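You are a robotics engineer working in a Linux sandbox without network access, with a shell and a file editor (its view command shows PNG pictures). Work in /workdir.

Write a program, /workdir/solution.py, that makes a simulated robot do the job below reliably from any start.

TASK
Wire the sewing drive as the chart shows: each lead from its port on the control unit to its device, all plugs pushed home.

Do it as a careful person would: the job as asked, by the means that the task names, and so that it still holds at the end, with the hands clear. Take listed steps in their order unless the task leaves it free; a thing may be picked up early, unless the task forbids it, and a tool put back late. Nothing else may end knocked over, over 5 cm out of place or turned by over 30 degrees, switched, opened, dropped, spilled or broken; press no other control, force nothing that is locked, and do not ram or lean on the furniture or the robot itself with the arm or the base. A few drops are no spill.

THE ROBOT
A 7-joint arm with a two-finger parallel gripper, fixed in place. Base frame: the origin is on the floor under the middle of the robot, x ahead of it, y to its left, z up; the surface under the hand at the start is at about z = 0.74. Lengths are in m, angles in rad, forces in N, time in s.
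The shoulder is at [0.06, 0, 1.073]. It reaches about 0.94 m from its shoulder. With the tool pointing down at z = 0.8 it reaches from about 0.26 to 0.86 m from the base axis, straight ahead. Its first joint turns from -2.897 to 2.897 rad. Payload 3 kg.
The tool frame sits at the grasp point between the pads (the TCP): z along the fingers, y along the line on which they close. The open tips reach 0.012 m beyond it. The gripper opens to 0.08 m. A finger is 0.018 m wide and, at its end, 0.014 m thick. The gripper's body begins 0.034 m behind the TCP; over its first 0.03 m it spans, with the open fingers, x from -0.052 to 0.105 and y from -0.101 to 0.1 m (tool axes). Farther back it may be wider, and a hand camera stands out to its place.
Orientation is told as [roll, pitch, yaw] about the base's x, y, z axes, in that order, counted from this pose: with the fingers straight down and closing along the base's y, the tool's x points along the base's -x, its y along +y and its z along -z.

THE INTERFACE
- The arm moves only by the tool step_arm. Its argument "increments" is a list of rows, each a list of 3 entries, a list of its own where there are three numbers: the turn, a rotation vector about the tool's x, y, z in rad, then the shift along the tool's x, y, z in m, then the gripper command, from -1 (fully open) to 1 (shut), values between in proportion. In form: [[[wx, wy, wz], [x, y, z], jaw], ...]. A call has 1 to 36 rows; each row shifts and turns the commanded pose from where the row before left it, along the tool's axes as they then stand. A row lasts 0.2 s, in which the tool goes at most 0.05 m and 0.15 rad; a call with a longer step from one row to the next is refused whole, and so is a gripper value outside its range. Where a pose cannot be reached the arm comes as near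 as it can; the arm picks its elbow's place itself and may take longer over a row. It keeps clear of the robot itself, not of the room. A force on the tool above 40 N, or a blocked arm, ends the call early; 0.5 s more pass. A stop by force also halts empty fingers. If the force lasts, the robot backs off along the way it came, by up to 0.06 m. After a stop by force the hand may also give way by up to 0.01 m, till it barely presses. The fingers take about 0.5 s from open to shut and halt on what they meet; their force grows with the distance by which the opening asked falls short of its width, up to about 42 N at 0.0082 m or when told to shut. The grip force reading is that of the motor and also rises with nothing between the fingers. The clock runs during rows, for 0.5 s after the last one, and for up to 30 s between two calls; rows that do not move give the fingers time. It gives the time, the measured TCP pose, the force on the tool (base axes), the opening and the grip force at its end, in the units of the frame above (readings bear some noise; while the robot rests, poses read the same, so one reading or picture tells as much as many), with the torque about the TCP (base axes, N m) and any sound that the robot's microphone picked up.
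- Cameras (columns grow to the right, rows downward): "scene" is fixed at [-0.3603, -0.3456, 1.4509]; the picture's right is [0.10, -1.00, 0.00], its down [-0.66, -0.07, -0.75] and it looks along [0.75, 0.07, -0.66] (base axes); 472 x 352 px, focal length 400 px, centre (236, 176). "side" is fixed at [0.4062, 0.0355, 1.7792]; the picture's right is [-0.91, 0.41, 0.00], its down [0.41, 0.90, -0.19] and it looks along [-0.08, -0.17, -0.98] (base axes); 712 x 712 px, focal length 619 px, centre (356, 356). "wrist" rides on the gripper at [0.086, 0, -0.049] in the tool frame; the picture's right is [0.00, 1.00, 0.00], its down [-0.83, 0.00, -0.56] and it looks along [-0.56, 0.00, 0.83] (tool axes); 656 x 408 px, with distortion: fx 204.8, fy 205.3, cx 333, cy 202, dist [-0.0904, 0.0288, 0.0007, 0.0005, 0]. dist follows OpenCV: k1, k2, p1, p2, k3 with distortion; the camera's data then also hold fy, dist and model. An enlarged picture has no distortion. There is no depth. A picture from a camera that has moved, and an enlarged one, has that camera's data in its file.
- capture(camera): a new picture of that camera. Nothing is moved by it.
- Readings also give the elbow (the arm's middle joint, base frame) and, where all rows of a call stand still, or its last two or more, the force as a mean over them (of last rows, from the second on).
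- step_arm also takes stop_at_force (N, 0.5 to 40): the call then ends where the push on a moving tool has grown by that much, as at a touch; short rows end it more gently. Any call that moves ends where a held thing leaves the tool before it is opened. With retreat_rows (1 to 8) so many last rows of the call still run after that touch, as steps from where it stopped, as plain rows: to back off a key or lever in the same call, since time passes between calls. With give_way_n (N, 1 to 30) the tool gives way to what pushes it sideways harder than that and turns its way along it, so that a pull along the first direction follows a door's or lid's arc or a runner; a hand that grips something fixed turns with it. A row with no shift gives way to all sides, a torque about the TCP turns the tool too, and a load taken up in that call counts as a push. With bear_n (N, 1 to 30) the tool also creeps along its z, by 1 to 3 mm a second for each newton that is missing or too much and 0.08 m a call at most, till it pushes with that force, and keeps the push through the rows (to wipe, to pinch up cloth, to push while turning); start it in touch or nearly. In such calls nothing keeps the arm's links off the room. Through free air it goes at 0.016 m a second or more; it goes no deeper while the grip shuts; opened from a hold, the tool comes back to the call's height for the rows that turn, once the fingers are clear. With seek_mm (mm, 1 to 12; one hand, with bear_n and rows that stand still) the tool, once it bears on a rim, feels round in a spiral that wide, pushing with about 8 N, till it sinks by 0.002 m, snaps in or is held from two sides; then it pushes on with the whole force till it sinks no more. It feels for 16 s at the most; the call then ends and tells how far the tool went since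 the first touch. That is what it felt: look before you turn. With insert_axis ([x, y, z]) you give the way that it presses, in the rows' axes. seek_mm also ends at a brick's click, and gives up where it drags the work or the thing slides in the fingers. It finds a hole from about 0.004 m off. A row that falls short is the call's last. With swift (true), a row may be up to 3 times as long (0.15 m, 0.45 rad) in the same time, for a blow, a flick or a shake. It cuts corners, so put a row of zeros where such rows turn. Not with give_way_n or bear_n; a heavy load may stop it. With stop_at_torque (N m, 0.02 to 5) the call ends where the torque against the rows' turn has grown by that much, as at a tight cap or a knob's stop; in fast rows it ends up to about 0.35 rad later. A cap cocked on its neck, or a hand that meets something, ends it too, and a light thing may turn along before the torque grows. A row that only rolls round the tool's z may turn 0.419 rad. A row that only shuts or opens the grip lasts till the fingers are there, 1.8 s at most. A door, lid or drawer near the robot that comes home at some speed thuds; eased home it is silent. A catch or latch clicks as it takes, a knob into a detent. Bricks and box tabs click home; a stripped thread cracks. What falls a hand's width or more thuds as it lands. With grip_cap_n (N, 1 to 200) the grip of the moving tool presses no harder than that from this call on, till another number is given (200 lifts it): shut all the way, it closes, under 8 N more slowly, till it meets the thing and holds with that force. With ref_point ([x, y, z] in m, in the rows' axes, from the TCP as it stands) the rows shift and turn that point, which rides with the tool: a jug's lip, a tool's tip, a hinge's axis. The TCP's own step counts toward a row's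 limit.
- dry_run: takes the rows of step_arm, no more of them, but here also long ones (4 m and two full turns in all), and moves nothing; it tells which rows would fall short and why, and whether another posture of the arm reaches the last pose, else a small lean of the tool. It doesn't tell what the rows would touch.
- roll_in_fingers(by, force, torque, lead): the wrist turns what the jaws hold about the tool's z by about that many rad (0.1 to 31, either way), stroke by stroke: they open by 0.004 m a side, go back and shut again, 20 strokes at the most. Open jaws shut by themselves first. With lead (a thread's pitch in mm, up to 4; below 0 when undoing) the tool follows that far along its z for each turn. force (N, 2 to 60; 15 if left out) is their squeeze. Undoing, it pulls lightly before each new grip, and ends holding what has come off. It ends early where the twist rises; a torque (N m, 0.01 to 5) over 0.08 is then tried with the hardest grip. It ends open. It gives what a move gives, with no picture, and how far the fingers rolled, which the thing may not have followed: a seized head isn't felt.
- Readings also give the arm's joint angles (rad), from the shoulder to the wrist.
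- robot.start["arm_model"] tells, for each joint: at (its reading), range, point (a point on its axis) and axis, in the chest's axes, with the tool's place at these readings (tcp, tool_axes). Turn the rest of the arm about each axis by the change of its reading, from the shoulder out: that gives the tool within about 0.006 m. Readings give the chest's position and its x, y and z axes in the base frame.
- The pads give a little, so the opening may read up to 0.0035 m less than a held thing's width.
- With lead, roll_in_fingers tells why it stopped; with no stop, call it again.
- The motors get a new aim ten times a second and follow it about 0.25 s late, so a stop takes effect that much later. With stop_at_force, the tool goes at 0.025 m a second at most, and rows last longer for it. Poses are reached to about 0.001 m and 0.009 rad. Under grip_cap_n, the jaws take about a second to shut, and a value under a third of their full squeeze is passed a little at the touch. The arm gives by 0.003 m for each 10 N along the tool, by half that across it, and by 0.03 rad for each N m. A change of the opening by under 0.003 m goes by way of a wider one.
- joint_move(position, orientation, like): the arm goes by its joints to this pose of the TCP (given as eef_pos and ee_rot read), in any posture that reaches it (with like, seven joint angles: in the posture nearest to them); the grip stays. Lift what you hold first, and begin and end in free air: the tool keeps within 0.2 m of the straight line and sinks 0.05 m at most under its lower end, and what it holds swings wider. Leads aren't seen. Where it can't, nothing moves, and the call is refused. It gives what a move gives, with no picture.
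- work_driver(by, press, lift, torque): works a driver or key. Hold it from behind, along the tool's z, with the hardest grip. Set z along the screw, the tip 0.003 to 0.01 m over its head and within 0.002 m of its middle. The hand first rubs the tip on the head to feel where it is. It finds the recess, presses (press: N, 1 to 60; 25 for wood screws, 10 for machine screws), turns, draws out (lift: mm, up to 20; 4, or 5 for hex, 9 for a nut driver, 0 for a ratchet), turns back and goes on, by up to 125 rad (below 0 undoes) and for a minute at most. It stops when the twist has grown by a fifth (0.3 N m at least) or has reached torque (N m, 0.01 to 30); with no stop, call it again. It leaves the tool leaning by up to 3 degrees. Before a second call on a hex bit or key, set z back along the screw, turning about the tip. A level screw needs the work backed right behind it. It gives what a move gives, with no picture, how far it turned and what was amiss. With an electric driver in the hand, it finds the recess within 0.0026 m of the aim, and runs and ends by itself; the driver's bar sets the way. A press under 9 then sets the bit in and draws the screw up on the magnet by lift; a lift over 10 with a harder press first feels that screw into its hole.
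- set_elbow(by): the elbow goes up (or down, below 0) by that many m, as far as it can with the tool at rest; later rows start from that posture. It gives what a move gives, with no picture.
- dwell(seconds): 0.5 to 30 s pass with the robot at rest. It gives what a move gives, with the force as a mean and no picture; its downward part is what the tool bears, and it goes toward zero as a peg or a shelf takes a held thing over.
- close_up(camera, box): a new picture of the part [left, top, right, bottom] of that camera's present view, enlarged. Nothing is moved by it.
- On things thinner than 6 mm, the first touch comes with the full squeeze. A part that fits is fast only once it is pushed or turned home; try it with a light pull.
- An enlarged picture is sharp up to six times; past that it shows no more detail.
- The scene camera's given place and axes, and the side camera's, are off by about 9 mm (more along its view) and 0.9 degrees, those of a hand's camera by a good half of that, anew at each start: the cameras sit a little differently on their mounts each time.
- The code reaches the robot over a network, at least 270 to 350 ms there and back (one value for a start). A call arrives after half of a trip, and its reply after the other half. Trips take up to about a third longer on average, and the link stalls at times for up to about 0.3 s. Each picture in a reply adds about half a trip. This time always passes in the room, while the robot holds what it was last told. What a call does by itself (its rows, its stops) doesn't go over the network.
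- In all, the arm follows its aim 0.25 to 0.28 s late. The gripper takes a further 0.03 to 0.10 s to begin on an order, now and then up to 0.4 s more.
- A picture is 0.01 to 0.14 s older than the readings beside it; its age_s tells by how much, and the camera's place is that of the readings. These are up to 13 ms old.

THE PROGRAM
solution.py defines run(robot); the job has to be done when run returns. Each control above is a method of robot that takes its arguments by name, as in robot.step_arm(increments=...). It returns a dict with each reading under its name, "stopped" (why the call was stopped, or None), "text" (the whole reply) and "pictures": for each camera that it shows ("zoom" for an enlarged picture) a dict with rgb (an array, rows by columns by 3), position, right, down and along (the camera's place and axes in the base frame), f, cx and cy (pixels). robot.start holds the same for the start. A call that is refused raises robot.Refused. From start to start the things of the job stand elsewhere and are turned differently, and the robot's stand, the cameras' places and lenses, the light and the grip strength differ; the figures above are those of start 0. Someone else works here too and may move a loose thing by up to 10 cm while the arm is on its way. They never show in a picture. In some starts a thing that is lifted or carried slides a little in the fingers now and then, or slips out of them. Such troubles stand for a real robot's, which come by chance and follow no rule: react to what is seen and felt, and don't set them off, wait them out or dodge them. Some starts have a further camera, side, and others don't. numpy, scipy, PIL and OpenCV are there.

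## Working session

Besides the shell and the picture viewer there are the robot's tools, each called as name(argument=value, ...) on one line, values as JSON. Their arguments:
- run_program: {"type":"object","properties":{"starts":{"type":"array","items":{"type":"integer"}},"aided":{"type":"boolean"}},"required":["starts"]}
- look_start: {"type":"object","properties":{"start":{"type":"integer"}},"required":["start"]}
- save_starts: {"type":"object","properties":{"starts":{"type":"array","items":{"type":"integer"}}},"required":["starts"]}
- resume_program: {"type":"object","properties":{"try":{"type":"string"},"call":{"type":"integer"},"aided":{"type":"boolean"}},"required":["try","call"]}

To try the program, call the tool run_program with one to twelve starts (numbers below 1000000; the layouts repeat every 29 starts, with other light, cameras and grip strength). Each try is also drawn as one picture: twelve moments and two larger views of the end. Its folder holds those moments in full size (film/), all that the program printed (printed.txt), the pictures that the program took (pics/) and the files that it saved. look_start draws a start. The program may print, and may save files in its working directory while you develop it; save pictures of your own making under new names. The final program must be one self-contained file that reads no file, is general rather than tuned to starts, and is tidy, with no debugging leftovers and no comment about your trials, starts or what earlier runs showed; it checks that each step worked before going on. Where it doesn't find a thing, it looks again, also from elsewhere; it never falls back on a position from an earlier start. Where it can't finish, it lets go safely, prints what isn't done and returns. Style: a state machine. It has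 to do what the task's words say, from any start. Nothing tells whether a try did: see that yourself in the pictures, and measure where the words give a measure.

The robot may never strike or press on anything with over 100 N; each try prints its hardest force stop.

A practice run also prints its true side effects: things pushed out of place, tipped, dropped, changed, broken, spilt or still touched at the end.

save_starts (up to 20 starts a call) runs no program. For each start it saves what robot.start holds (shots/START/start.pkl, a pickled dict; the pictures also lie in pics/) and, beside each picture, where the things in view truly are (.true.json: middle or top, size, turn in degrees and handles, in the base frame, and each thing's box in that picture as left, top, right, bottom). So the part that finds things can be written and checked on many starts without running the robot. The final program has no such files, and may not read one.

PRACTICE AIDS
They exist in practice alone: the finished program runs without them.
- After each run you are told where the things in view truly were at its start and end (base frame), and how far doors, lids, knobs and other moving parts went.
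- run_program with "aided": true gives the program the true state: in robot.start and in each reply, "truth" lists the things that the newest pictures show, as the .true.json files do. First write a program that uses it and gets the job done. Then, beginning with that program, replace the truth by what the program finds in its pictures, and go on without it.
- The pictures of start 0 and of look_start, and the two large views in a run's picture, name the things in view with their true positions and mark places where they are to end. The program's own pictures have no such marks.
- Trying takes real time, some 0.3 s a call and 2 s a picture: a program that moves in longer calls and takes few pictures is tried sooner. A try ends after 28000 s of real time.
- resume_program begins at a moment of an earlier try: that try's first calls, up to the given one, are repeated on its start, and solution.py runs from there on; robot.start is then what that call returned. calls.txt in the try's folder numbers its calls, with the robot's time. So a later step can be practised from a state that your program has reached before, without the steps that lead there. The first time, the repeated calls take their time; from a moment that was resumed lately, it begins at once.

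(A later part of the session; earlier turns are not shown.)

View /workdir/runs/043_start2027/film.png

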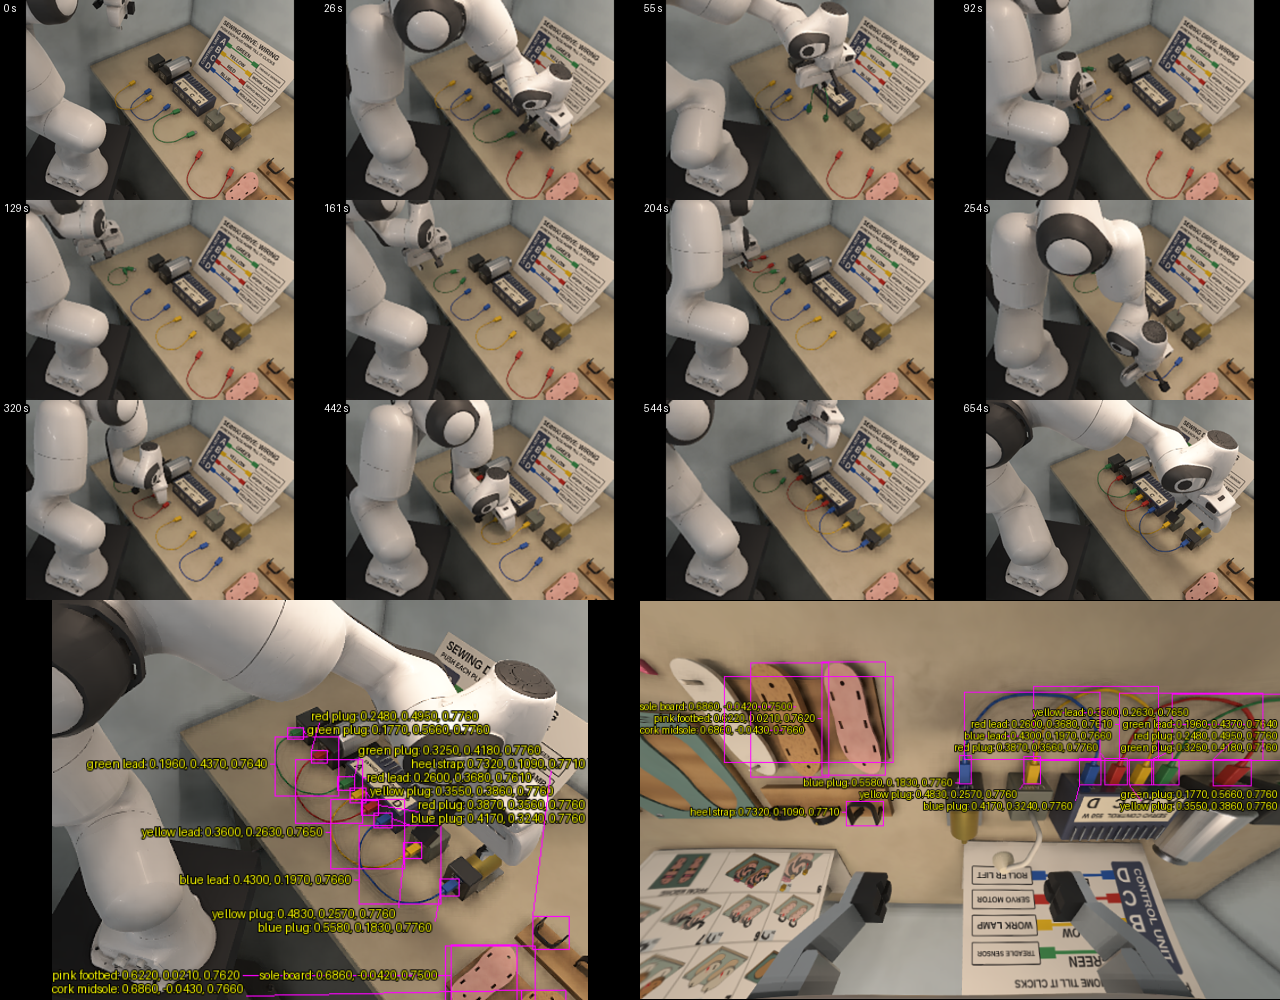

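```bash
cd /workdir && cat mk.sh; ls src; cat src/z_res.py; cat /tmp/rp.py; sed -n 105,135p runs/042_start2027/calls.txt | cut -c1-200
```

```text
cat src/[a-y]_*.py > lib.py
if [ -n "$1" ]; then (cat lib.py src/z_spy.py; for f in "$@"; do cat src/$f; done) > solution.py; else cp lib.py solution.py; fi
a_geometry.py
b_arm.py
c_sockets.py
d_plugs.py
e_leads.py
f_plans.py
g_job.py
z_dev1.py
z_dev2.py
z_dev3.py
z_dev4.py
z_dev5.py
z_dev6.py
z_dev7.py
z_fault.py
z_prims.py
z_res.py
z_spy.py
z_x1.py
z_x2.py
z_x3.py
z_x4.py

TABLE=[(1191.7, [0.0038590387817027485, 0.0056669145546511136, 0.004069218246966323, -0.002669457312315875, 0.0034962640278784433, -0.000667053330829587], {'A': ([0.4636143850911629, -0.22969490655571634, 0.7762493872294661], -0.7903526500600054), 'B': ([0.4323479217604333, -0.26065307624948447, 0.7762493872294661], -0.7903526500600054), 'C': ([0.4010814584297037, -0.29161124594325255, 0.7762493872294661], -0.7903526500600054), 'D': ([0.36981499509897414, -0.3225694156370207, 0.7762493872294661], -0.7903526500600054), 'treadle': ([0.6113595883700942, -0.08189010535488103, 0.7762493872294661], -0.7840739875671523), 'motor': ([0.5403585029034471, -0.15208718068730076, 0.7762493872294661], -0.7908151438534902), 'lamp': ([0.30419785903693686, -0.3894944694714819, 0.7762493872294661], -0.7881215192966764), 'lift': ([0.22958172496078819, -0.4633578721167977, 0.7762493872294661], -0.7916546657833953)}, [216.0, 190.0, 157.0], [])]
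class R(Dev):
    def find_ports(j):
        t,cal,S,col,seated=min(TABLE,key=lambda r:abs(r[0]-j.robot.start['time']+0.5))
        j.arm.correction=np.array(cal); j.sockets={n:Socket(np.array(p),y) for n,(p,y) in S.items()}
        j.bench=Bench(j.sockets); j.bench.colour=np.array(col)
        for n in seated: j.seated[n]=j.plug_at(n,0.0)
        j.arm.plan_opening(j.arm.width); j.goal=len(seated)+1 if seated else 0
        return State.RECOVER
    def choose(j):
        r=Job.choose(j)
        if r is State.GRASP_PLUG and j.target and len(j.seated)>=j.goal: print('READY',j.carries); return State.DONE
        return r
    def finish(j): j.let_go()
def run(robot):
    global JOB
    JOB=R(Spy(robot))
    try: JOB.run()
    except Exception: log(traceback.format_exc()); raise
    log('END',len(JOB.seated),'troubles',JOB.troubles,'calls',JOB.robot.n)
R.choose=lambda j: State.DONE
import sys; sys.path.insert(0,'/workdir')
import dev,lib,cv2,numpy as np,pickle,glob,json,os
def setup(run):
    Z=dev.zooms(run); it=iter(Z)
    class A:
        correction=np.zeros(6)
        def look(s,p): return dev.load(next(it),s.correction)
        def __getattr__(s,n): return lambda *a,**k:None
    class R: Refused=KeyError; start={'pictures':{'scene':None}}
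    lib.Arm0=lib.Arm; lib.Arm=lambda r:A(); g=lib.guess_direction; lib.guess_direction=lambda p:0
    j=lib.Job(R()); lib.Arm=lib.Arm0
    j.find_ports(); j.calibrate(); j.find_devices()
    V={int(f.split('/')[-1].split('_')[0]):f for f in Z}
    j.bench.learn_colour([dev.load(next(it),j.arm.correction) for _ in range(2)])
    return j,V
def survey(j,V,n,names):
    b=j.bench; j.seated={k:j.plug_at(k,0) for k in names}
    plan=lib.Overhead([dev.load(V[k],j.arm.correction) for k in (n,n+1)],b,j.seated.values())
    for c,ends in lib.CHART.items(): j.leads[c]=lib.Lead(plan,b,c,[j.seated[e] for e in ends if e in j.seated])
    return plan
def draw(j,plan,L,h=None):
    b=j.bench; im=cv2.resize(plan.rgb[...,::-1],None,fx=2,fy=2)
    px=lambda q:tuple(((np.array(q)-lib.SURVEYED[0])/lib.CELL*2)[::-1].astype(int).tolist())
    for k,q in enumerate(L.line): cv2.circle(im,px(q),1,(255,0,int(255*k/len(L.line))),-1)
    for p in L.plugs: cv2.arrowedLine(im,px(b.local(p.p)[:2]),px(b.local(p.world([0.03,0,0]))[:2]),(0,0,255),1)
    if h: cv2.circle(im,px(h.place),6,(0,255,255),2)
    return im[::-1,::-1]
if __name__=='__main__':
    j,V=setup('runs/041_start2015'); b=j.bench; ims=[]
    for n in (370,376,385,391,424,445):
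        plan=survey(j,V,n,[k for k in lib.ROW if k!='A']); L=j.leads['green']
        h=lib.choose_handle(b,L,j.crowd(L),[],0.125)
        print(n,[((b.local(p.p)[:2]*1e3).round().tolist(),round(np.degrees(lib.wrap(p.yaw-b.yaw))),j.can_take(L,p,1.7)) for p in L.plugs],'len',len(L.line)*2,h and (h.place.round(3),round(np.degrees(h.yaw)),round(h.offset,3)))
        ims.append(draw(j,plan,L,h)[:480,300:780].copy())
    from sheet import sheet
    sheet(ims,'v/a.jpg',3,(400,400))
105 230.2 s step_arm
106 231.3 s step_arm
107 233.8 s step_arm
108 238.1 s step_arm
109 239.8 s joint_move
110 244.3 s step_arm
111 246.0 s joint_move
112 251.1 s step_arm
113 253.6 s step_arm
114 255.1 s step_arm
115 256.7 s step_arm
116 258.9 s step_arm
117 259.2 s close_up
118 263.5 s joint_move
119 263.9 s close_up
120 264.3 s close_up
121 270.2 s joint_move
122 272.1 s step_arm
123 272.5 s close_up
124 275.0 s step_arm
125 277.1 s step_arm
126 278.3 s step_arm
127 279.8 s step_arm
128 281.4 s step_arm
129 284.3 s step_arm
130 284.6 s close_up
131 286.6 s step_arm
132 286.9 s close_up
133 289.9 s step_arm
134 291.8 s step_arm
135 293.7 s step_arm
```

```bash
cd /workdir && sed -n 1,420p solution.py
```

```text
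"""Wire the sewing drive: each lead from its port on the control unit to its device.

The wrist camera finds the sockets and the leads. The leads are laid out side by side in the order
of their devices; then each plug is taken, lined up by sight, pushed home and looked at again.
The class Job is the state machine; what stands before it sees, plans and moves.
"""
import collections
import enum
import heapq
import itertools

import cv2
import numpy as np
from scipy import ndimage, sparse
from scipy.optimize import least_squares
from scipy.sparse.csgraph import dijkstra
from scipy.spatial import cKDTree
from scipy.spatial.transform import Rotation, Slerp

# ---------------------------------------------------------------- the job

# The wiring chart: colour of the lead -> (port on the control unit, device).
CHART = {"green": ("A", "treadle"), "yellow": ("B", "lamp"),
         "red": ("C", "motor"), "blue": ("D", "lift")}
PORTS = ("A", "B", "C", "D")
ROW = ("treadle", "motor") + PORTS + ("lamp", "lift")   # sockets from left to right

# Sizes of the parts (m).
NOMINAL_TABLE_Z = 0.74
SOCKET_HEIGHT = 0.036
PORT_PITCH = 0.044
PLATE_HALF = np.array([0.012, 0.010])
PLUG_HALF = np.array([0.016, 0.0085, 0.008])            # the plug's body: length, width, height
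PLUG_ROUNDING = 0.002
CONE_LENGTH = 0.010
STIFF_LENGTH = 0.020                                    # so far behind the cone, a push on the cable tilts the plug
TIP_LENGTH = {"green": 0.013, "red": 0.013, "yellow": 0.010, "blue": 0.010}
CABLE_LENGTH = 0.30
CABLE_RADIUS = 0.002

# How far a plug may be from where it is expected: along, across, up (m), then roll, pitch, yaw (rad).
LYING = np.array([0.01, 0.01, 0.0005, 0.02, 0.02, 0.3])
HELD = np.array([0.006, 0.001, 0.0012, 0.01, 0.06, 0.01])
SEATED = np.array([0.005, 0.001, 0.001, 0.05, 0.05, 0.05])

# The leads' colours as (log red/green, log blue/green), relative to the bench top.
CHROMA = {"green": (-0.66, -0.31), "yellow": (0.13, -1.02), "red": (0.86, 0.03), "blue": (-0.52, 0.72)}
COLOURS = tuple(CHROMA)
# The share of that colour which a pixel has to show, at brightnesses from ordinary light to glare.
GLARE = (195, 230, 252)
PALEST = {"green": (0.38, 0.27, 0.2), "yellow": (0.38, 0.15, 0.15),
          "red": (0.38, 0.28, 0.21), "blue": (0.38, 0.38, 0.36)}

# The wrist camera's nominal place and axes (right, down, along) in the tool frame.
MOUNT_P = np.array([0.0859, 0.0, -0.0488])
MOUNT_R = np.array([[0.0, -0.8269, -0.5624], [1.0, 0.0, 0.0], [0.0, -0.5624, 0.8269]])

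UP = np.array([0.0, 0.0, 1.0])
POINTING_DOWN = np.diag([-1.0, 1.0, -1.0])


class Trouble(Exception):
    """A step did not work."""


# ---------------------------------------------------------------- geometry

def turn(vector):
    return Rotation.from_rotvec(vector).as_matrix()


def turn_vector(matrix):
    return Rotation.from_matrix(matrix).as_rotvec()


def attitude(yaw, pitch=0.0, roll=0.0):
    """Axes (ahead, left, up) of a thing heading along yaw, its nose raised by pitch."""
    return Rotation.from_euler("ZYX", [yaw, -pitch, roll]).as_matrix()


def tool_axes(yaw, pitch=0.0, roll=0.0):
    """Tool axes with the camera behind, the fingers leaning ahead by pitch."""
    return attitude(yaw, 0.0, roll) @ attitude(0.0, pitch) @ POINTING_DOWN


def heading(yaw):
    return np.array([np.cos(yaw), np.sin(yaw), 0.0])


def bearing(vector):
    return float(np.arctan2(vector[1], vector[0]))


def wrap(angle):
    return (angle + np.pi) % (2 * np.pi) - np.pi


def norm(vector, axis=-1):
    return np.linalg.norm(vector, axis=axis)


class View:
    """A picture without distortion, with the camera's pose corrected by the calibration."""

    def __init__(self, picture, correction=np.zeros(6)):
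        self.rgb = np.asarray(picture["rgb"])
        self.f = float(picture["f"])
        self.centre = np.array([picture["cx"], picture["cy"]]) - 0.5
        self.given_p = np.array(picture["position"], float)
        given = np.array([picture["right"], picture["down"], picture["along"]], float).T
        self.given_axes = Rotation.from_matrix(given).as_matrix()
        self.correct(correction)

    def correct(self, correction):
        self.p = self.given_p + self.given_axes @ correction[:3]
        self.axes = self.given_axes @ turn(correction[3:6])

    def tool_pose(self):
        axes = self.given_axes @ MOUNT_R.T
        return self.given_p - axes @ MOUNT_P, axes

    def project(self, points):
        local = (points - self.p) @ self.axes
        return local[..., :2] / np.maximum(local[..., 2:], 1e-4) * self.f + self.centre

    def rays(self, pixels):
        flat = (np.asarray(pixels, float) - self.centre) / self.f
        return flat @ self.axes[:, :2].T + self.axes[:, 2]

    def on_level(self, pixels, z):
        rays = self.rays(pixels)
        return self.p + rays * ((z - self.p[2]) / np.minimum(rays[..., 2:], -1e-3))

    def shows(self, pixels, margin=0):
        size = np.array(self.rgb.shape[1::-1])
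        return np.all((pixels >= margin) & (pixels <= size - 1 - margin), axis=-1)


def sample(image, pixels):
    """Bilinear samples of an image at a two-dimensional array of pixels."""
    pixels = pixels.astype(np.float32)
    return cv2.remap(image, pixels[..., 0], pixels[..., 1], cv2.INTER_LINEAR,
                     borderMode=cv2.BORDER_REPLICATE)


def peak(profile):
    """Place of a profile's maximum, finer than its samples."""
    k = int(np.clip(np.argmax(profile), 1, len(profile) - 2))
    before, top, after = profile[k - 1:k + 2]
    curve = before - 2 * top + after
    return k + (np.clip(0.5 * (before - after) / curve, -1, 1) if curve < 0 else 0.0)


# ---------------------------------------------------------------- the arm

SHOULDER = np.array([0.06, 0.0, 1.073])
WRIST = np.array([0.088, 0.21])             # the wrist lies this far behind and above the TCP
TIGHTEST_FOLD, EASY_FOLD = 0.222, 0.265     # from the shoulder to the wrist
TWIST_MIDDLE, TWIST_RANGE = 0.8, 2.6        # the last joint's turn


def twist_of(p, axes):
    """The tool's heading counted from the arm's own."""
    return wrap(bearing(-axes[:, 0]) - bearing(p - SHOULDER) - TWIST_MIDDLE) + TWIST_MIDDLE


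def lean_and_fold(p):
    """Near the robot the wrist leans outward to unfold the arm; at the bench top it stays upright."""
    leans = np.linspace(0, np.clip(40 * (p[2] - NOMINAL_TABLE_Z - 0.0175), 0.0, 0.3), 16)
    cos, sin = np.cos(leans), np.sin(leans)
    folds = np.hypot(norm((p - SHOULDER)[:2]) + WRIST @ [-cos, sin], p[2] - SHOULDER[2] + WRIST @ [sin, cos])
    best = np.argmax(np.minimum(folds, EASY_FOLD))
    return leans[best], folds[best]


def in_reach(p, axes):
    return lean_and_fold(p)[1] > TIGHTEST_FOLD and abs(twist_of(p, axes) - TWIST_MIDDLE) < TWIST_RANGE


def eased(p, axes):
    """The pose with the lean that the arm needs there."""
    return p, turn(lean_and_fold(p)[0] * heading(bearing(p - SHOULDER) + np.pi / 2)) @ axes


def turned_towards(p, axes, yaw):
    """A pose at p, turned from these axes towards yaw the short way, as far as the last joint allows."""
    twist = twist_of(p, axes) + wrap(yaw - bearing(-axes[:, 0])) - TWIST_MIDDLE
    limit = TWIST_RANGE - 0.1
    return eased(p, tool_axes(bearing(p - SHOULDER) + TWIST_MIDDLE + np.clip(twist, -limit, limit)))


def between(start, end, share):
    """A pose on the way from one to another, turned the way round that the last joint allows."""
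    p = start[0] + share * (end[0] - start[0])
    twist = twist_of(*start) + share * (twist_of(*end) - twist_of(*start))
    return eased(p, tool_axes(bearing(p - SHOULDER) + twist))


class Arm:
    """Cartesian moves, the gripper and the wrist camera."""

    def __init__(self, robot):
        self.robot = robot
        self.jaw = -1.0
        self.correction = np.zeros(6)
        self.lens = robot.start["pictures"]["wrist"]
        self._read(robot.start)

    def _read(self, reply):
        self.p = np.array(reply["eef_pos"], float)
        self.axes = Rotation.from_euler("xyz", reply["ee_rot"]).as_matrix() @ POINTING_DOWN
        self.joints = np.array(reply["joint angles"], float)
        self.elbow = np.array(reply["elbow"], float)
        self.width = float(reply["width"])
        text = reply.get("text", "")
        self.halted = bool(reply.get("stopped")) or "stopped in row" in text or "out of reach" in text

    def _rows(self, poses, step, turn_step):
        """Rows for step_arm that slow down at the end."""
        rows, p, axes = [], self.p, self.axes
        for next_p, next_axes in poses:
            spin = turn_vector(axes.T @ next_axes)
            count = max(1, int(np.ceil(max(norm(next_p - p) / step, norm(spin) / turn_step))))
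            for _ in range(count):
                rows.append([(spin / count).tolist(), (axes.T @ (next_p - p) / count).tolist(), self.jaw])
                axes = axes @ turn(spin / count)
            p = next_p
        spin, shift, _ = rows.pop()
        shares = (0.55, 0.3, 0.15) if norm(shift) > 0.003 else (1.0,)
        return rows + [[np.multiply(spin, share).tolist(), np.multiply(shift, share).tolist(), self.jaw]
                       for share in shares]

    def attempt(self, poses, step=0.04, turn_step=0.12, **options):
        """Go through (position, axes) poses on straight lines. True if the last one was reached."""
        rows = self._rows(poses, step, turn_step)
        for first in range(0, len(rows), 36):
            self._read(self.robot.step_arm(increments=rows[first:first + 36], **options))
            if self.halted:
                return False
        p, axes = poses[-1]
        return norm(self.p - p) < 0.008 and norm(turn_vector(self.axes.T @ axes)) < 0.05

    def follow(self, poses, **options):
        if not self.attempt(poses, **options):
            raise Trouble("a move was cut short")

    def go(self, p, axes=None, **options):
        self.follow([(p, self.axes if axes is None else axes)], **options)

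    def lower(self, p, axes, tolerance):
        """Come down to a pose in ever shorter moves, since each may miss its aim a little."""
        for _ in range(6):
            above = self.p[2] - p[2]
            if above < tolerance or not self.attempt([(p + (above > 0.002) * above / 4 * UP, axes)],
                                                     step=0.002, stop_at_force=3):
                break
        if self.p[2] - p[2] > 0.0025:
            raise Trouble("something lies under the fingers")

    def rise(self, height):
        """Go straight up; if the wrist is bent as far as it goes, lean the tool towards the forearm."""
        p, axes = eased(self.p + height * UP, tool_axes(bearing(-self.axes[:, 0])))
        for _ in range(3):
            if self.attempt([(p, axes)], step=0.025):
                break
            forearm = (self.p - self.elbow) / norm(self.p - self.elbow)
            axes = turn(0.6 * np.cross(self.axes[:, 2], forearm)) @ self.axes

    def glide(self, poses, step=0.03):
        """Follow the poses with speed changes spread over a second, so that a hanging lead barely swings."""
        places = np.array([self.p] + [p for p, _ in poses])
        turns = Rotation.from_matrix([self.axes] + [axes for _, axes in poses])
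        lengths = np.maximum(norm(np.diff(places, axis=0)) / step, (turns[:-1].inv() * turns[1:]).magnitude() / 0.12)
        marks = np.r_[0.0, np.cumsum(lengths + 1e-6)]
        times = np.pad(np.linspace(0, marks[-1], int(marks[-1]) + 2), (3, 4), mode="edge")
        places = np.column_stack([np.interp(times, marks, values) for values in places.T])
        turns = Slerp(marks, turns)(times)
        self.follow([(places[k:k + 5].mean(0), turns[k:k + 5].mean().as_matrix()) for k in range(len(times) - 4)],
                    step=0.049, turn_step=0.149)

    def travel(self, p, axes):
        """Glide through free air in legs, since the elbow drifts sideways and has to be brought back up."""
        start = self.p, self.axes
        legs = 1 + int(abs(wrap(bearing(p - SHOULDER) - bearing(self.p - SHOULDER))) / 0.8)
        for leg in range(legs):
            self.raise_elbow()
            self.glide([between(start, (p, axes), (leg + share) / legs) for share in (0.5, 1.0)])
        self.raise_elbow()

    def raise_elbow(self):
        if abs(self.joints[2]) > 0.35:
            self.take_posture(self.p, self.axes)

    def feel(self, direction):
        """Bear on along a direction and feel round for a hole."""
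        self._read(self.robot.step_arm(increments=[[[0, 0, 0], [0, 0, 0], self.jaw]] * 10, bear_n=12, seek_mm=3,
                                       insert_axis=(direction @ self.axes).tolist()))

    def take_posture(self, p, axes):
        """Joint move, in free air, to the posture with the elbow up."""
        angles = Rotation.from_matrix(axes @ POINTING_DOWN).as_euler("xyz")
        like = [bearing(p - SHOULDER), -0.3, 0.0, 2.5, 0.0, 0.95, -twist_of(p, axes)]
        self._read(self.robot.joint_move(position=p.tolist(), orientation=angles.tolist(), like=like))
        if self.halted or norm(self.p - p) > 0.01:
            raise Trouble("a move was cut short")

    def plan_opening(self, width):
        """The fingers go to this opening during the next move."""
        self.jaw = float(np.clip(1.0 - width / 0.04, -1.0, 1.0))

    def set_opening(self, width, **options):
        self.plan_opening(width)
        self._read(self.robot.step_arm(increments=[[[0, 0, 0], [0, 0, 0], self.jaw]] * 2, **options))

    def release(self, height):
        """Open a little, and once the fingers are above what they held, fully while rising on."""
        self.set_opening(max(0.024, self.width))
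        self.rise(0.03)
        self.plan_opening(0.08)
        self.rise(height - 0.03)

    def aim_camera(self, place, axes):
        self.go(place - axes @ MOUNT_P, axes)

    def look(self, points):
        """An enlarged wrist picture that frames these points."""
        camera_axes = self.axes @ MOUNT_R
        camera_p = self.p + self.axes @ MOUNT_P + camera_axes @ self.correction[:3]
        local = (np.reshape(points, (-1, 3)) - camera_p) @ camera_axes @ turn(self.correction[3:])
        flat = local[:, :2] / np.maximum(local[:, 2:], 0.01)
        r2 = np.minimum(np.sum(flat ** 2, axis=1, keepdims=True), 4.0)
        k1, k2 = self.lens["dist"][:2]
        pixels = flat * (1 + k1 * r2 + k2 * r2 ** 2) * self.lens["f"] + [self.lens["cx"], self.lens["cy"]]
        size = np.array(self.lens["rgb"].shape[1::-1], float)
        pixels = np.clip(pixels, 0, size)
        half = size / 2 * np.clip(np.max(np.ptp(pixels, axis=0) / size), 1 / 6, 1.0)
        middle = np.clip((pixels.min(0) + pixels.max(0)) / 2, half, size - half)
        box = np.r_[middle - half, middle + half].round().astype(int).tolist()
        view = View(self.robot.close_up(camera="wrist", box=box)["pictures"]["zoom"], self.correction)
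        self.p, self.axes = view.tool_pose()
        return view


# ---------------------------------------------------------------- seeing the sockets

class Socket:
    """The middle of a socket's plate and the heading along which a plug goes in."""

    def __init__(self, p, yaw):
        self.p, self.yaw = np.array(p, float), float(yaw)

    def on_face(self, across, up):
        left = heading(self.yaw + np.pi / 2)
        return self.p + np.asarray(across)[..., None] * left + np.asarray(up)[..., None] * UP

    def corners(self, scale=1.0):
        signs = np.array([[-1, -1], [1, -1], [1, 1], [-1, 1]])
        return self.on_face(*(signs * PLATE_HALF * scale).T)


def find_plates(view, z):
    """Places, at height z, of light four-sided plates with a dark hole in the middle."""
    grey = cv2.GaussianBlur(view.rgb.astype(np.float32).mean(2), (0, 0), 0.6)
    places = []
    for level in np.geomspace(20, 245, 30):
        contours, tree = cv2.findContours((grey > level).astype(np.uint8), cv2.RETR_CCOMP,
                                          cv2.CHAIN_APPROX_NONE)
        for hole, links in zip(contours, [] if tree is None else tree[0]):
            if links[3] < 0:
                continue
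            rim = contours[links[3]]
            outer, inner = cv2.moments(rim), cv2.moments(hole)
            area = outer["m00"]
            if area < 50 or not 0.03 < inner["m00"] / area < 0.45:
                continue
            middle = np.array([outer["m10"], outer["m01"]]) / area
            hole_middle = np.array([inner["m10"], inner["m01"]]) / inner["m00"]
            if (norm(middle - hole_middle) > 0.09 * np.sqrt(area)
                    or area < 0.88 * cv2.contourArea(cv2.convexHull(rim))):
                continue
            place = view.on_level(middle, z)
            ray = view.rays(middle)
            depth = (place - view.p) @ view.axes[:, 2]
            size = np.sqrt(area / norm(ray[:2])) * depth / view.f
            if 0.0145 < size < 0.026 and all(norm(place - other) > 0.01 for other in places):
                places.append(place)
    return places


def find_ports(plates):
    """The control unit's ports among plates: four in a line, evenly spaced."""
    plates = np.reshape(plates, (-1, 3))
    for left, right in itertools.permutations(plates, 2):
        yaw = bearing(left - right) - np.pi / 2
        ports = np.linspace(left, right, len(PORTS))
        if (abs(norm(left - right) / (3 * PORT_PITCH) - 1) < 0.18 and heading(yaw) @ left > 0
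                and norm(plates[:, None] - ports).min(0).max() < 0.005):
            return {name: Socket(p, yaw) for name, p in zip(PORTS, ports)}
    return None


def measure_plate(view, socket, reach):
    """Pixels of a plate's corners, sought within reach of where they are expected, or None."""
    cell = 1e-4
    half = (PLATE_HALF / cell).round().astype(int)
    margin = 15
    extent = half + margin + int(reach / cell)
    across, up = np.meshgrid(*(np.arange(-e, e + 1) * cell for e in extent))
    grey = view.rgb.astype(np.float32).mean(2)
    patch = np.log(sample(grey, view.project(socket.on_face(across, up))) + 10)
    pattern = np.zeros(2 * (half[::-1] + margin) + 1, np.float32)
    pattern[margin:-margin, margin:-margin] = 1
    x, y = half + margin
    pattern[y - 35:y + 36, x - 40:x + 41] = 0
    _, match, _, corner = cv2.minMaxLoc(cv2.matchTemplate(patch, pattern, cv2.TM_CCOEFF_NORMED))
    if match < 0.5:
        return None
    middle = np.array(corner) + half + margin
    patch = cv2.GaussianBlur(np.exp(patch), (0, 0), 2)
    lines = {}
```

```bash
cd /workdir && cat runs/042_start2027/printed.txt; tail -3 runs/042_start2027/calls.txt; cat /tmp/rp2.py; cat src/g_job.py
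```

```text
CHOOSE: a lead is out of sight or out of reach
CHOOSE: a lead is out of sight or out of reach
CHOOSE: a lead is out of sight or out of reach
CHOOSE: a lead is out of sight or out of reach
CHOOSE: a lead is out of sight or out of reach
CHOOSE: a lead is out of sight or out of reach
CHOOSE: a lead is out of sight or out of reach
CHOOSE: a lead is out of sight or out of reach
CHOOSE: a lead is out of sight or out of reach
CHOOSE: a lead is out of sight or out of reach
CHOOSE: a lead is out of sight or out of reach
CHOOSE: a lead is out of sight or out of reach
CHOOSE: a lead is out of sight or out of reach
CHOOSE: a lead is out of sight or out of reach
CHOOSE: a lead is out of sight or out of reach
CHOOSE: a lead is out of sight or out of reach
CHOOSE: a lead is out of sight or out of reach
CHOOSE: a lead is out of sight or out of reach
CHOOSE: a lead is out of sight or out of reach
CHOOSE: a lead is out of sight or out of reach
CHOOSE: a lead is out of sight or out of reach
Not done: the red lead is not plugged into C.
Not done: the red lead is not plugged into motor.
385 672.5 s step_arm
386 674.3 s step_arm
387 675.9 s step_arm
import sys; sys.path.insert(0,'/tmp')
from rp import *
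from sheet import sheet
j,V=setup('runs/042_start2027'); b=j.bench
print('shoulder',b.local(lib.SHOULDER).round(3))
W={n:dev.load(f,j.arm.correction) for n,f in V.items()}
pairs=[n for n in sorted(W) if n+1 in W and b.local(W[n].p)[2]>0.35]
print(pairs[:24]); ims=[]
for n in pairs[:5]+pairs[-1:]:
    plan=survey(j,V,n,[]); L=j.leads['red']; h=j.handle_on(L)
    print(n,[((b.local(p.p)[:2]*1e3).round().tolist(),round(np.degrees(lib.wrap(p.yaw-b.yaw))),j.can_take(L,p,3.2)) for p in L.plugs],'len',len(L.line)*2,L.whole,h and (h.place.round(3),round(np.degrees(h.yaw)),round(h.offset,3)))
    im=draw(j,plan,L,h).copy(); cv2.putText(im,str(n),(4,700),0,2,(0,255,255),3); ims.append(im)
sheet(ims,'v/a.jpg',2,(720,296))


# ---------------------------------------------------------------- the state machine

MAX_STEPS = 300
MAX_TROUBLES = 20
CAREFUL_CARRIES = 14


class State(enum.Enum):
    FIND_PORTS = enum.auto()
    CALIBRATE = enum.auto()
    FIND_DEVICES = enum.auto()
    SURVEY = enum.auto()
    CHOOSE = enum.auto()
    PINCH_CABLE = enum.auto()
    CARRY_LEAD = enum.auto()
    SPREAD_LEAD = enum.auto()
    STRETCH_LEAD = enum.auto()
    RELEASE_LEAD = enum.auto()
    GRASP_PLUG = enum.auto()
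    ALIGN_PLUG = enum.auto()
    ENTER_SOCKET = enum.auto()
    PUSH_HOME = enum.auto()
    CHECK_PLUG = enum.auto()
    REGRIP_PLUG = enum.auto()
    INSPECT = enum.auto()
    RECOVER = enum.auto()
    DONE = enum.auto()


class Job:
    """Each state is the method of the same name: it does its step, checks it and names the next state."""

    def __init__(self, robot):
        self.robot, self.arm = robot, Arm(robot)
        self.sockets, self.views, self.bench = {}, [], None
        self.seated = {}            # socket -> the plug that was seen home in it
        self.leads = {}             # colour -> the lead as last surveyed
        self.awkward = set()        # colours of leads whose plugs could not be taken as they lie
        self.missed = []            # places where pinching a cable has failed
        self.lays = collections.Counter()       # how often each lead has been laid out for plugging in
        self.stretches = collections.Counter()  # how often each lead was to be lifted by a plug
        self.carries = 0            # how many carries there have been in all
        self.spreads = 0            # how often the present free plug has been drawn out
        self.lead = self.handle = self.path = None
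        self.plug = self.target = self.held = None
        self.unchecked = False      # a plug may have been left in the target socket
        self.troubles = 0

    def run(self):
        state = State.FIND_PORTS
        for _ in range(MAX_STEPS):
            state = self.step(state)
            if state is State.DONE or self.troubles > MAX_TROUBLES:
                break
        self.finish()

    def step(self, state):
        try:
            return getattr(self, state.name.lower())()
        except (Trouble, self.robot.Refused) as trouble:
            print("%s: %s" % (state.name, trouble))
            self.troubles += 1
            return State.RECOVER

    # ------------------------------------------------------------ finding the sockets

    def find_ports(self):
        arm, z = self.arm, NOMINAL_TABLE_Z + SOCKET_HEIGHT
        towards = guess_direction(self.robot.start["pictures"]["scene"])
        for swing, turned, out in ((0, 0, 0.40), (0, 0, 0.33), (0.3, 0.3, 0.38), (-0.3, -0.3, 0.38),
                                   (0.3, 0.8, 0.33), (-0.3, -0.8, 0.33)):
            yaw = towards + turned
            place = out * heading(towards + swing) + (z + 0.225) * UP
            try:
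                arm.take_posture(place, tool_axes(yaw))
            except self.robot.Refused:
                continue
            middle = place * [1, 1, 0] + 0.12 * heading(yaw) + z * UP
            view = arm.look([middle + attitude(yaw) @ [ahead, left, 0]
                             for ahead in (-0.1, 0.1) for left in (-0.22, 0.22)])
            self.sockets = find_ports(find_plates(view, z))
            if self.sockets:
                return State.CALIBRATE
        raise Trouble("the control unit was not found")

    def control_unit(self):
        return Socket(np.mean([self.sockets[name].p for name in PORTS], axis=0), self.sockets["A"].yaw)

    def visit(self, target, points, azimuth, elevation, distance, pitch, roll):
        """A picture of the points with the camera at this direction and distance from the target."""
        yaw = self.sockets["A"].yaw + azimuth
        self.arm.aim_camera(target - distance * attitude(yaw, -elevation)[:, 0], tool_axes(yaw, pitch, roll))
        return self.arm.look(points)

    def refine(self):
        """Fit the camera and the sockets to all views. Returns how often each socket was seen well."""
        sightings = [(view, name, measure_plate(view, self.sockets[name], 0.003))
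                     for view, names in self.views for name in names]
        sightings = [sighting for sighting in sightings if sighting[2] is not None]
        if len(sightings) < 8:
            return collections.Counter()
        self.arm.correction, self.sockets, errors = adjust(sightings, self.sockets, self.arm.correction)
        return collections.Counter(name for (_, name, _), error in zip(sightings, errors) if error < 1.5)

    def calibrate(self):
        """See the ports from several sides, which also tells how the camera sits on the hand."""
        self.views = []
        target = self.control_unit().p
        corners = [self.sockets[name].corners(2.6) for name in PORTS]
        for stand in ((0.45, 0.85, 0.175, 0.1, 0.3), (0.2, 0.97, 0.16, -0.15, -0.25), (0, 0.75, 0.17, 0.15, 0),
                      (-0.45, 0.85, 0.175, 0.1, -0.3), (-0.2, 0.97, 0.16, -0.15, 0.25)):
            self.views.append((self.visit(target, corners, *stand), PORTS))
        middles = [(view, name, view.project(np.tile(plate, (4, 1)))) for view, _ in self.views
                   for plate in find_plates(view, target[2])
                   for name in PORTS if norm(plate - self.sockets[name].p) < 0.45 * PORT_PITCH]
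        if len(middles) >= 8:
            self.arm.correction, self.sockets, _ = adjust(middles, self.sockets, self.arm.correction, 0.0)
        self.refine()
        if sum(self.refine().values()) < 12:
            raise Trouble("the ports were not seen clearly")
        return State.FIND_DEVICES

    def find_devices(self):
        """Two devices stand in line on either side of the control unit."""
        unit = self.control_unit()
        frame = attitude(unit.yaw)
        for names, side in ((ROW[:2], 1), (ROW[-2:], -1)):
            span = unit.on_face(side * np.array([0.12, 0.32]), np.array([-0.03, 0.03]))
            for stand in ((0, 0.85, 0.17, 0, 0), (0.2 * side, 0.75, 0.17, 0.1, 0), (0, 0.95, 0.2, -0.1, 0)):
                view = self.visit(span.mean(0), span, *stand)
                plates = (np.reshape(find_plates(view, unit.p[2]), (-1, 3)) - unit.p) @ frame
                plates = plates[(np.abs(plates[:, 0]) < 0.03) & (side * plates[:, 1] > 0.1)]
                if len(plates) != len(names):
                    continue
                for name, plate in zip(names, plates[np.argsort(-plates[:, 1])]):
                    self.sockets[name] = Socket(unit.p + frame @ plate, unit.yaw)
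                self.views.append((view, names))
                seen = self.refine()
                if all(seen[name] for name in names):
                    break
            else:
                raise Trouble("the sockets of %s and %s were not found" % names)
        self.bench = Bench(self.sockets)
        self.arm.rise(0.08)
        return State.SURVEY

    # ------------------------------------------------------------ deciding what comes next

    def survey(self):
        """Look down on the whole bench; if part of a lead is missed, look again from elsewhere."""
        arm, bench = self.arm, self.bench
        (near, right), (far, left) = SURVEYED
        sightings = collections.defaultdict(list)
        for side in (0.05, -0.1, 0.2):
            axes = tool_axes(bench.yaw, -0.35)
            arm.take_posture(bench.world(-0.14, side, 0.42) - axes @ MOUNT_P, axes)
            views = [arm.look([bench.world(ahead, across) for ahead in (near, far) for across in span])
                     for span in ((right, side + 0.02), (side - 0.02, left))]
            if bench.colour is None:
                bench.learn_colour(views)
            plan = Overhead(views, bench, self.seated.values())
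            for colour, ends in CHART.items():
                seated = [self.seated[end] for end in ends if end in self.seated]
                sightings[colour].append(Lead(plan, bench, colour, seated))
                self.leads[colour] = max(sightings[colour], key=Lead.parts_seen)
            if all(lead.parts_seen() == 3 or not self.open_sockets(colour) for colour, lead in self.leads.items()):
                break
        return State.CHOOSE

    def open_sockets(self, colour):
        return [name for name in CHART[colour] if name not in self.seated]

    def crowd(self, lead, plug=None, absent=()):
        """Places taken up by the other leads but the absent ones, and by their plugs but the given one."""
        present = [other for other in self.leads.values() if other not in absent]
        plugs = [other for any_lead in present for other in any_lead.plugs
                 if plug is None or norm(other.p - plug.p) > 0.001]
        plugs += [other.moved([-back, 0, 0, 0, 0, 0]) for other in self.seated.values() for back in (0, STIFF_LENGTH)]
        return Crowd(np.vstack([np.zeros((0, 2))] + [other.places for other in present if other is not lead]),
                     self.bench.local(np.reshape([other.footprint() for other in plugs], (-1, 3)))[:, :2])

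    def can_take(self, lead, plug, most_turned, absent=()):
        return (lead.colour not in self.awkward and abs(wrap(plug.yaw - self.bench.yaw)) < most_turned
                and choose_grip(self.bench, plug, self.crowd(lead, plug, absent)) is not None)

    def first_end(self, lead, absent=()):
        """The plug and socket with which to begin a loose lead, or None if it has to be laid in its slot first.

        Each plug goes to the socket on its side, by choice first to the device. Each carry curls a
        lead, so less is asked of one that has been laid out before."""
        lays = self.lays[lead.colour]
        if not len(lead.line) or abs(lead.places[:, 1].mean() - SLOTS[lead.colour]) > 0.045 + 0.01 * lays:
            return None
        ends = sorted(zip(lead.plugs, sorted(CHART[lead.colour], key=ROW.index)), key=lambda end: end[1] in PORTS)
        if lays >= 2:
            return next((end for end in ends if self.can_take(lead, end[0], 2.0, absent)), None)
        if lead.whole and len(ends) == 2 and all(self.can_take(lead, plug, 1.0, absent) for plug, _ in ends[:2 - lays]):
            return ends[0]
        return None

    def ready_leads(self, loose, movable):
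        """The loose leads that may stay as they lie.

        Of two that are in each other's way, the one stays that has been laid more often, or else more tidily."""
        def claim(lead):
            stray = np.abs(lead.places[:, 1] - SLOTS[lead.colour]).max(initial=0)
            return lead in movable, -self.lays[lead.colour], stray

        ready = []
        for lead in sorted(loose, key=claim):
            absent = [other for other in movable if other not in ready + [lead]]
            if all(self.first_end(other, absent) for other in ready + [lead]):
                ready.append(lead)
        return ready

    def handle_on(self, lead):
        """Pinch a loose lead in the middle; elsewhere if that has not helped, and a looped one on its flat leg."""
        wanted = (0.0, 0.0, 0.04, -0.04, 0.08)[self.lays[lead.colour] % 5] if lead.whole else -0.08
        return choose_handle(self.bench, lead, self.crowd(lead), self.missed, wanted)

    def choose(self):
        """Finish a lead that is half connected; else sort the loose ones; else begin on the innermost."""
        for colour, lead in self.leads.items():
            if len(self.open_sockets(colour)) == 1:
                return self.go_on_with(lead)
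        if len(self.seated) == len(ROW):
            return State.INSPECT
        loose = [lead for colour, lead in self.leads.items() if self.open_sockets(colour)]
        handles = {lead: self.handle_on(lead) for lead in loose}
        ready = self.ready_leads(loose, [lead for lead in loose if handles[lead]])
        for lead in loose:
            if not handles[lead] and lead not in ready and self.plan_stretch(lead):
                return State.GRASP_PLUG
        loose = [lead for lead in loose if handles[lead] or lead in ready]
        if not loose:
            raise Trouble("a lead is out of sight or out of reach")
        taken = [sorted(self.bench.local(self.sockets[name].p)[1] for name in CHART[colour])
                 for colour in COLOURS if not self.open_sockets(colour)]
        carries = plan_carries(loose, ready, handles, taken, 1.0 if self.carries < CAREFUL_CARRIES else 0.1)
        if carries:
            self.lead, spot = carries[0]
            self.handle = handles[self.lead]
            self.path = laying_path(self.bench, spot, self.handle.offset)
            self.lays[self.lead.colour] += spot == SLOTS[self.lead.colour]
            return State.PINCH_CABLE
        self.lead = min(ready, key=lambda lead: abs(SLOTS[lead.colour]))
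        self.plug, self.target = self.first_end(self.lead)
        return State.GRASP_PLUG

    def plan_stretch(self, lead):
        """Pick a plug by which a lead that cannot be pinched may be lifted into the open. True if there is one."""
        side = 1 if sum(self.bench.local(plug.p)[1] - np.mean(SPOTS) for plug in lead.plugs) < 0 else -1
        choices = []
        for plug, spin in itertools.product(lead.plugs[::side], (0.0, np.pi)):
            plug = plug.moved([0, 0, 0, 0, 0, spin])
            grip = choose_grip(self.bench, plug, self.crowd(lead, plug))
            path = grip and stretching_path(self.bench, grip, side, self.bench.yaw + side * np.pi / 2 + spin)
            if path:
                choices.append((plug, path))
        if choices:
            self.lead, self.target = lead, None
            self.plug, self.path = choices[self.stretches[lead.colour] % len(choices)]
            self.stretches[lead.colour] += 1
        return bool(choices)

    def go_on_with(self, lead):
        """Take the free plug of a half connected lead, or first draw it out to where it can be taken."""
        bench = self.bench
        if len(lead.plugs) == 2 and np.all(lead.offsets < 0):     # the other plug seems to have come out again
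            (self.target,) = self.seated.keys() & CHART[lead.colour]
            return self.doubt_plug()
        self.lead, (self.target,) = lead, self.open_sockets(lead.colour)
        if lead.plugs and self.can_take(lead, lead.plugs[0], 1.7):
            self.plug = lead.plugs[0]
            return State.GRASP_PLUG
        side = np.sign((lead.anchor.p - self.sockets[self.target].p) @ bench.axes[:, 1])
        swing = side * (2.2, 2.2, 2.5, 2.0)[self.spreads % 4]
        self.spreads += 1
        self.handle = choose_handle(bench, lead, self.crowd(lead), self.missed, 0.125)
        self.path = self.handle and spreading_path(bench, lead, self.handle, swing)
        if not self.path:
            raise Trouble("the free %s plug cannot be taken" % lead.colour)
        return State.PINCH_CABLE

    # ------------------------------------------------------------ sorting the leads

    def pinch_cable(self):
        arm, bench, lead, handle = self.arm, self.bench, self.lead, self.handle
        p, axes = bench.world(*handle.place), tool_axes(bench.yaw + handle.yaw)
        self.missed.append(handle.place)
        arm.take_posture(*eased(p + 0.17 * UP, axes))
        arm.plan_opening(0.018)
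        arm.go(*eased(p + 0.06 * UP, axes))
        view = arm.look([p + side * axes[:, 1] for side in (-0.03, 0.03)] + list(bench.world(*lead.line.T))
                        + [plug.p for plug in lead.plugs])
        p = find_cable(view, bench, lead, p, bench.yaw + handle.yaw)
        if p is None:
            raise Trouble("the %s lead is no longer where it was" % lead.colour)
        sag = 0.004 if overhang(handle)[1] else 0.0
        arm.go(*eased(p + 0.032 * UP, axes), step=0.015)
        arm.lower(p + (PINCH_HEIGHT - sag) * UP, axes, 0.0006)
        arm.set_opening(0.0, grip_cap_n=15)
        if arm.halted:      # a fingertip has caught on the bench
            arm.go(arm.p + 0.001 * UP)
            arm.set_opening(0.0)
        if not 0.4 * CABLE_RADIUS < arm.width / 2 < 1.2 * CABLE_RADIUS:
            raise Trouble("the %s cable was missed" % lead.colour)
        self.missed.clear()
        return State.CARRY_LEAD if lead.anchor is None else State.SPREAD_LEAD

    def carry_lead(self):
        self.carries += 1
        self.arm.glide(lifting_path(self.bench, self.lead, self.handle), step=0.025)
        return self.lay_down()

    def spread_lead(self):
        self.arm.glide([eased(self.arm.p + 0.055 * UP, self.arm.axes)], step=0.015)
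        return self.lay_down()

    def stretch_lead(self):
        self.arm.follow(self.path[:1], step=0.02, stop_at_force=10)
        self.path = self.path[1:]
        return self.lay_down()

    def lay_down(self):
        """A move ends if the cable slips out; the next survey tells how the lead has come to lie."""
        self.arm.travel(*self.path[0])
        self.arm.glide(self.path[:-1] or self.path, step=0.02)
        return State.RELEASE_LEAD

    def release_lead(self):
        """Set the lead down and let go; if it has caught on the hand, do so again farther from the edge."""
        arm, bench, poses = self.arm, self.bench, self.path[-1:]
        self.awkward.discard(self.lead.colour)
        for _ in range(3):
            arm.attempt(poses, step=0.005, stop_at_force=4)
            arm.release(0.14)
            self.held = None
            if not hangs_on_hand(arm.look(arm.p + FINGER_STRIP @ arm.axes.T), bench, self.lead.colour):
                return State.SURVEY
            arm.plan_opening(0.012)
            poses = [eased(bench.world(-0.15, bench.local(arm.p)[1], height), tool_axes(bearing(-arm.axes[:, 0])))
                     for height in (0.16, 0.03)]
        raise Trouble("the %s lead has caught on the hand" % self.lead.colour)

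    # ------------------------------------------------------------ plugging in

    def grasp_plug(self):
        arm, bench, crowd = self.arm, self.bench, self.crowd(self.lead, self.plug)
        grip = choose_grip(bench, self.plug, crowd)
        self.awkward.add(self.plug.colour)
        arm.take_posture(*eased(grip.p + 0.15 * UP, grip.axes))
        arm.plan_opening(grip.opening)
        arm.go(*eased(grip.p + 0.045 * UP, grip.axes))
        plug, met = fit_plug(arm.look(self.plug.box(0.012)), bench, self.plug, LYING, 0.004)
        grip = choose_grip(bench, plug, crowd)
        if met < 0.5 or grip is None:
            raise Trouble("the %s plug is no longer where it was" % plug.colour)
        self.shut_on(plug, grip)
        if self.target is None:
            return State.STRETCH_LEAD
        if arm.width < 0.0155:
            raise Trouble("the %s plug lies on its side" % plug.colour)
        self.awkward.discard(plug.colour)
        behind = arm.p - 0.025 * heading(bearing(-arm.axes[:, 0])) + 0.004 * UP
        if in_reach(behind, arm.axes) and hand_is_clear(bench, behind, arm.axes):
            arm.go(*eased(behind, arm.axes), step=0.015)      # draws the tip out from under any cable
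        return State.ALIGN_PLUG

    def shut_on(self, plug, grip):
        arm = self.arm
        arm.plan_opening(grip.opening)
        arm.go(grip.p + 0.016 * UP, grip.axes, step=0.015)
        arm.lower(grip.p, grip.axes, 0.0015)
        arm.set_opening(0.0, grip_cap_n=200)
        if not 0.014 < arm.width < 0.018:
            raise Trouble("the %s plug was missed" % plug.colour)
        self.held = Plug(plug.colour, (plug.p - arm.p) @ arm.axes * [1, 0, 1], tool_axes(0.0, GRIP_PITCH).T)

    def plug_at(self, name, gap):
        """A socket's plug with its body this far before the plate."""
        colour = next(colour for colour, ends in CHART.items() if name in ends)
        return Plug(colour, self.sockets[name].p - (PLUG_HALF[0] + gap) * self.bench.axes[:, 0], self.bench.axes)

    def tool_at(self, gap):
        """The tool pose that holds the plug in line with its socket at this gap."""
        plug = self.plug_at(self.target, gap)
        axes = plug.axes @ self.held.axes.T
        return plug.p - axes @ self.held.p, axes

    def held_plug(self):
        return Plug(self.held.colour, self.arm.p + self.arm.axes @ self.held.p, self.arm.axes @ self.held.axes)

    def gap(self):
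        return (self.plug_at(self.target, 0.0).p - self.held_plug().p) @ self.bench.axes[:, 0]

    def look_at_held(self):
        """See how the plug sits in the fingers."""
        arm = self.arm

        def in_sight(points):
            x, y, _ = ((points - arm.p) @ arm.axes).T
            return (np.abs(y) < 0.0065) | (x > 0.010)

        view = arm.look(self.held_plug().box(0.008))
        for reach in (0.003, 0.008):
            plug, met = fit_plug(view, self.bench, self.held_plug(), HELD, reach, in_sight)
            if met > 0.6:
                self.held = Plug(plug.colour, (plug.p - arm.p) @ arm.axes, arm.axes.T @ plug.axes)
                return plug
        raise Trouble("the plug is not seen clearly in the fingers")

    def align_plug(self):
        """Carry the plug before its socket and correct by sight till its tip is in line."""
        arm, tip = self.arm, TIP_LENGTH[self.held.colour]
        p, axes = self.tool_at(0.06)
        raised = arm.p * [1, 1, 0] + (p[2] + 0.022) * UP
        arm.follow([eased(raised, arm.axes), (p + 0.022 * UP, axes), self.tool_at(tip + 0.012)], step=0.02)
        for _ in range(5):
            plug = self.look_at_held()
            error = (plug.world([PLUG_HALF[0] + tip, 0, 0]) - self.sockets[self.target].p) @ self.bench.axes
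            if error[0] > -0.005 and norm(error[1:]) < 0.0004:
                break
            if not hand_is_clear(self.bench, *self.tool_at(0.0), margin=0.0):
                raise Trouble("the plug has slid too far in the fingers")
            arm.go(*self.tool_at(tip + 0.003), step=0.005)
        return State.ENTER_SOCKET

    def enter_socket(self):
        """Push gently till the tip is in; if it meets the rim, feel for the hole."""
        arm, tip = self.arm, TIP_LENGTH[self.held.colour]
        self.unchecked = True
        arm.attempt([self.tool_at(tip - 0.005)], step=0.001, stop_at_force=8)
        if self.gap() > tip - 0.003:
            arm.feel(self.bench.axes[:, 0])
        if self.gap() > tip - 0.003:
            raise Trouble("the %s plug does not enter %s" % (self.held.colour, self.target))
        return State.PUSH_HOME

    def push_home(self):
        arm = self.arm
        arm.attempt([(arm.p + (self.gap() + 0.004) * self.bench.axes[:, 0], arm.axes)], step=0.002, stop_at_force=20)
        arm.set_opening(0.026)
        self.held = None
        arm.go(arm.p + 0.04 * UP, step=0.02)
        return State.CHECK_PLUG

    def look_at_socket(self, name):
        """The plug that sticks in a socket, or None, and whether it is home."""
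        home = self.plug_at(name, 0.0)
        view = self.arm.look(home.box(0.015))
        for gap in (0.0, 0.006):
            plug, met = fit_plug(view, self.bench, self.plug_at(name, gap), SEATED, 0.004)
            out, *aside = (home.p - plug.p) @ home.axes
            if met > 0.5 and norm(aside) < 0.002:
                return plug, out < 0.001
        return None, False

    def hover_over(self, name):
        self.arm.raise_elbow()
        self.arm.go(self.sockets[name].p + 0.09 * UP - 0.025 * self.bench.axes[:, 0], tool_axes(self.bench.yaw))

    def stand_back(self):
        self.arm.go(self.arm.p + 0.1 * UP - 0.04 * self.bench.axes[:, 0])

    def check_plug(self):
        self.unchecked = False
        self.plug, home = self.look_at_socket(self.target)
        if not home:
            self.hover_over(self.target)
            self.plug, home = self.look_at_socket(self.target)
        if self.plug is None:
            raise Trouble("no plug is seen in %s" % self.target)
        if not home:
            return State.REGRIP_PLUG
        self.seated[self.target], self.spreads = self.plug, 0
        self.stand_back()
        return State.SURVEY

    def doubt_plug(self):
        del self.seated[self.target]
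        self.troubles += 1
        return State.CHECK_PLUG

    def regrip_plug(self):
        """Take hold of a plug that sticks in its socket but is not home."""
        self.troubles += 1
        self.unchecked = True
        p = self.plug.world([-0.005, 0, GRIP_HEIGHT - PLUG_HALF[2]])
        grip = Grip(p, tool_axes(self.bench.yaw, GRIP_PITCH), 0.026)
        self.arm.plan_opening(grip.opening)
        self.arm.go(p + 0.035 * UP, grip.axes)
        self.shut_on(self.plug, grip)
        return State.PUSH_HOME

    def inspect(self):
        """Look at every socket once more."""
        self.arm.plan_opening(0.08)
        for self.target in ROW:
            self.hover_over(self.target)
            if not self.look_at_socket(self.target)[1]:
                return self.doubt_plug()
        self.stand_back()
        return State.DONE

    # ------------------------------------------------------------ when a step has failed

    def let_go(self):
        """Set down whatever is in the fingers, away from the sockets, and raise the hand."""
        arm, bench = self.arm, self.bench
        if bench is not None:
            ahead, left, up = bench.local(arm.p)
            if arm.jaw > 0.99 and arm.width > CABLE_RADIUS and up > GRIP_HEIGHT + 0.005:
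                ahead = min(ahead, -0.08) if self.held else BEND_LINE
                if arm.attempt([(bench.world(ahead, left, up), arm.axes)], step=0.005, stop_at_force=20):
                    arm.attempt([eased(bench.world(ahead, left, 0.022), tool_axes(bearing(-arm.axes[:, 0])))],
                                step=0.005, stop_at_force=8)
        self.held = None
        arm.release(max(0.04, NOMINAL_TABLE_Z + 0.18 - arm.p[2]))

    def recover(self):
        self.let_go()
        if self.unchecked:
            return State.CHECK_PLUG
        return State.FIND_PORTS if self.bench is None else State.SURVEY

    def finish(self):
        self.let_go()
        for colour in COLOURS:
            for name in self.open_sockets(colour):
                print("Not done: the %s lead is not plugged into %s." % (colour, name))


def run(robot):
    Job(robot).run()
```

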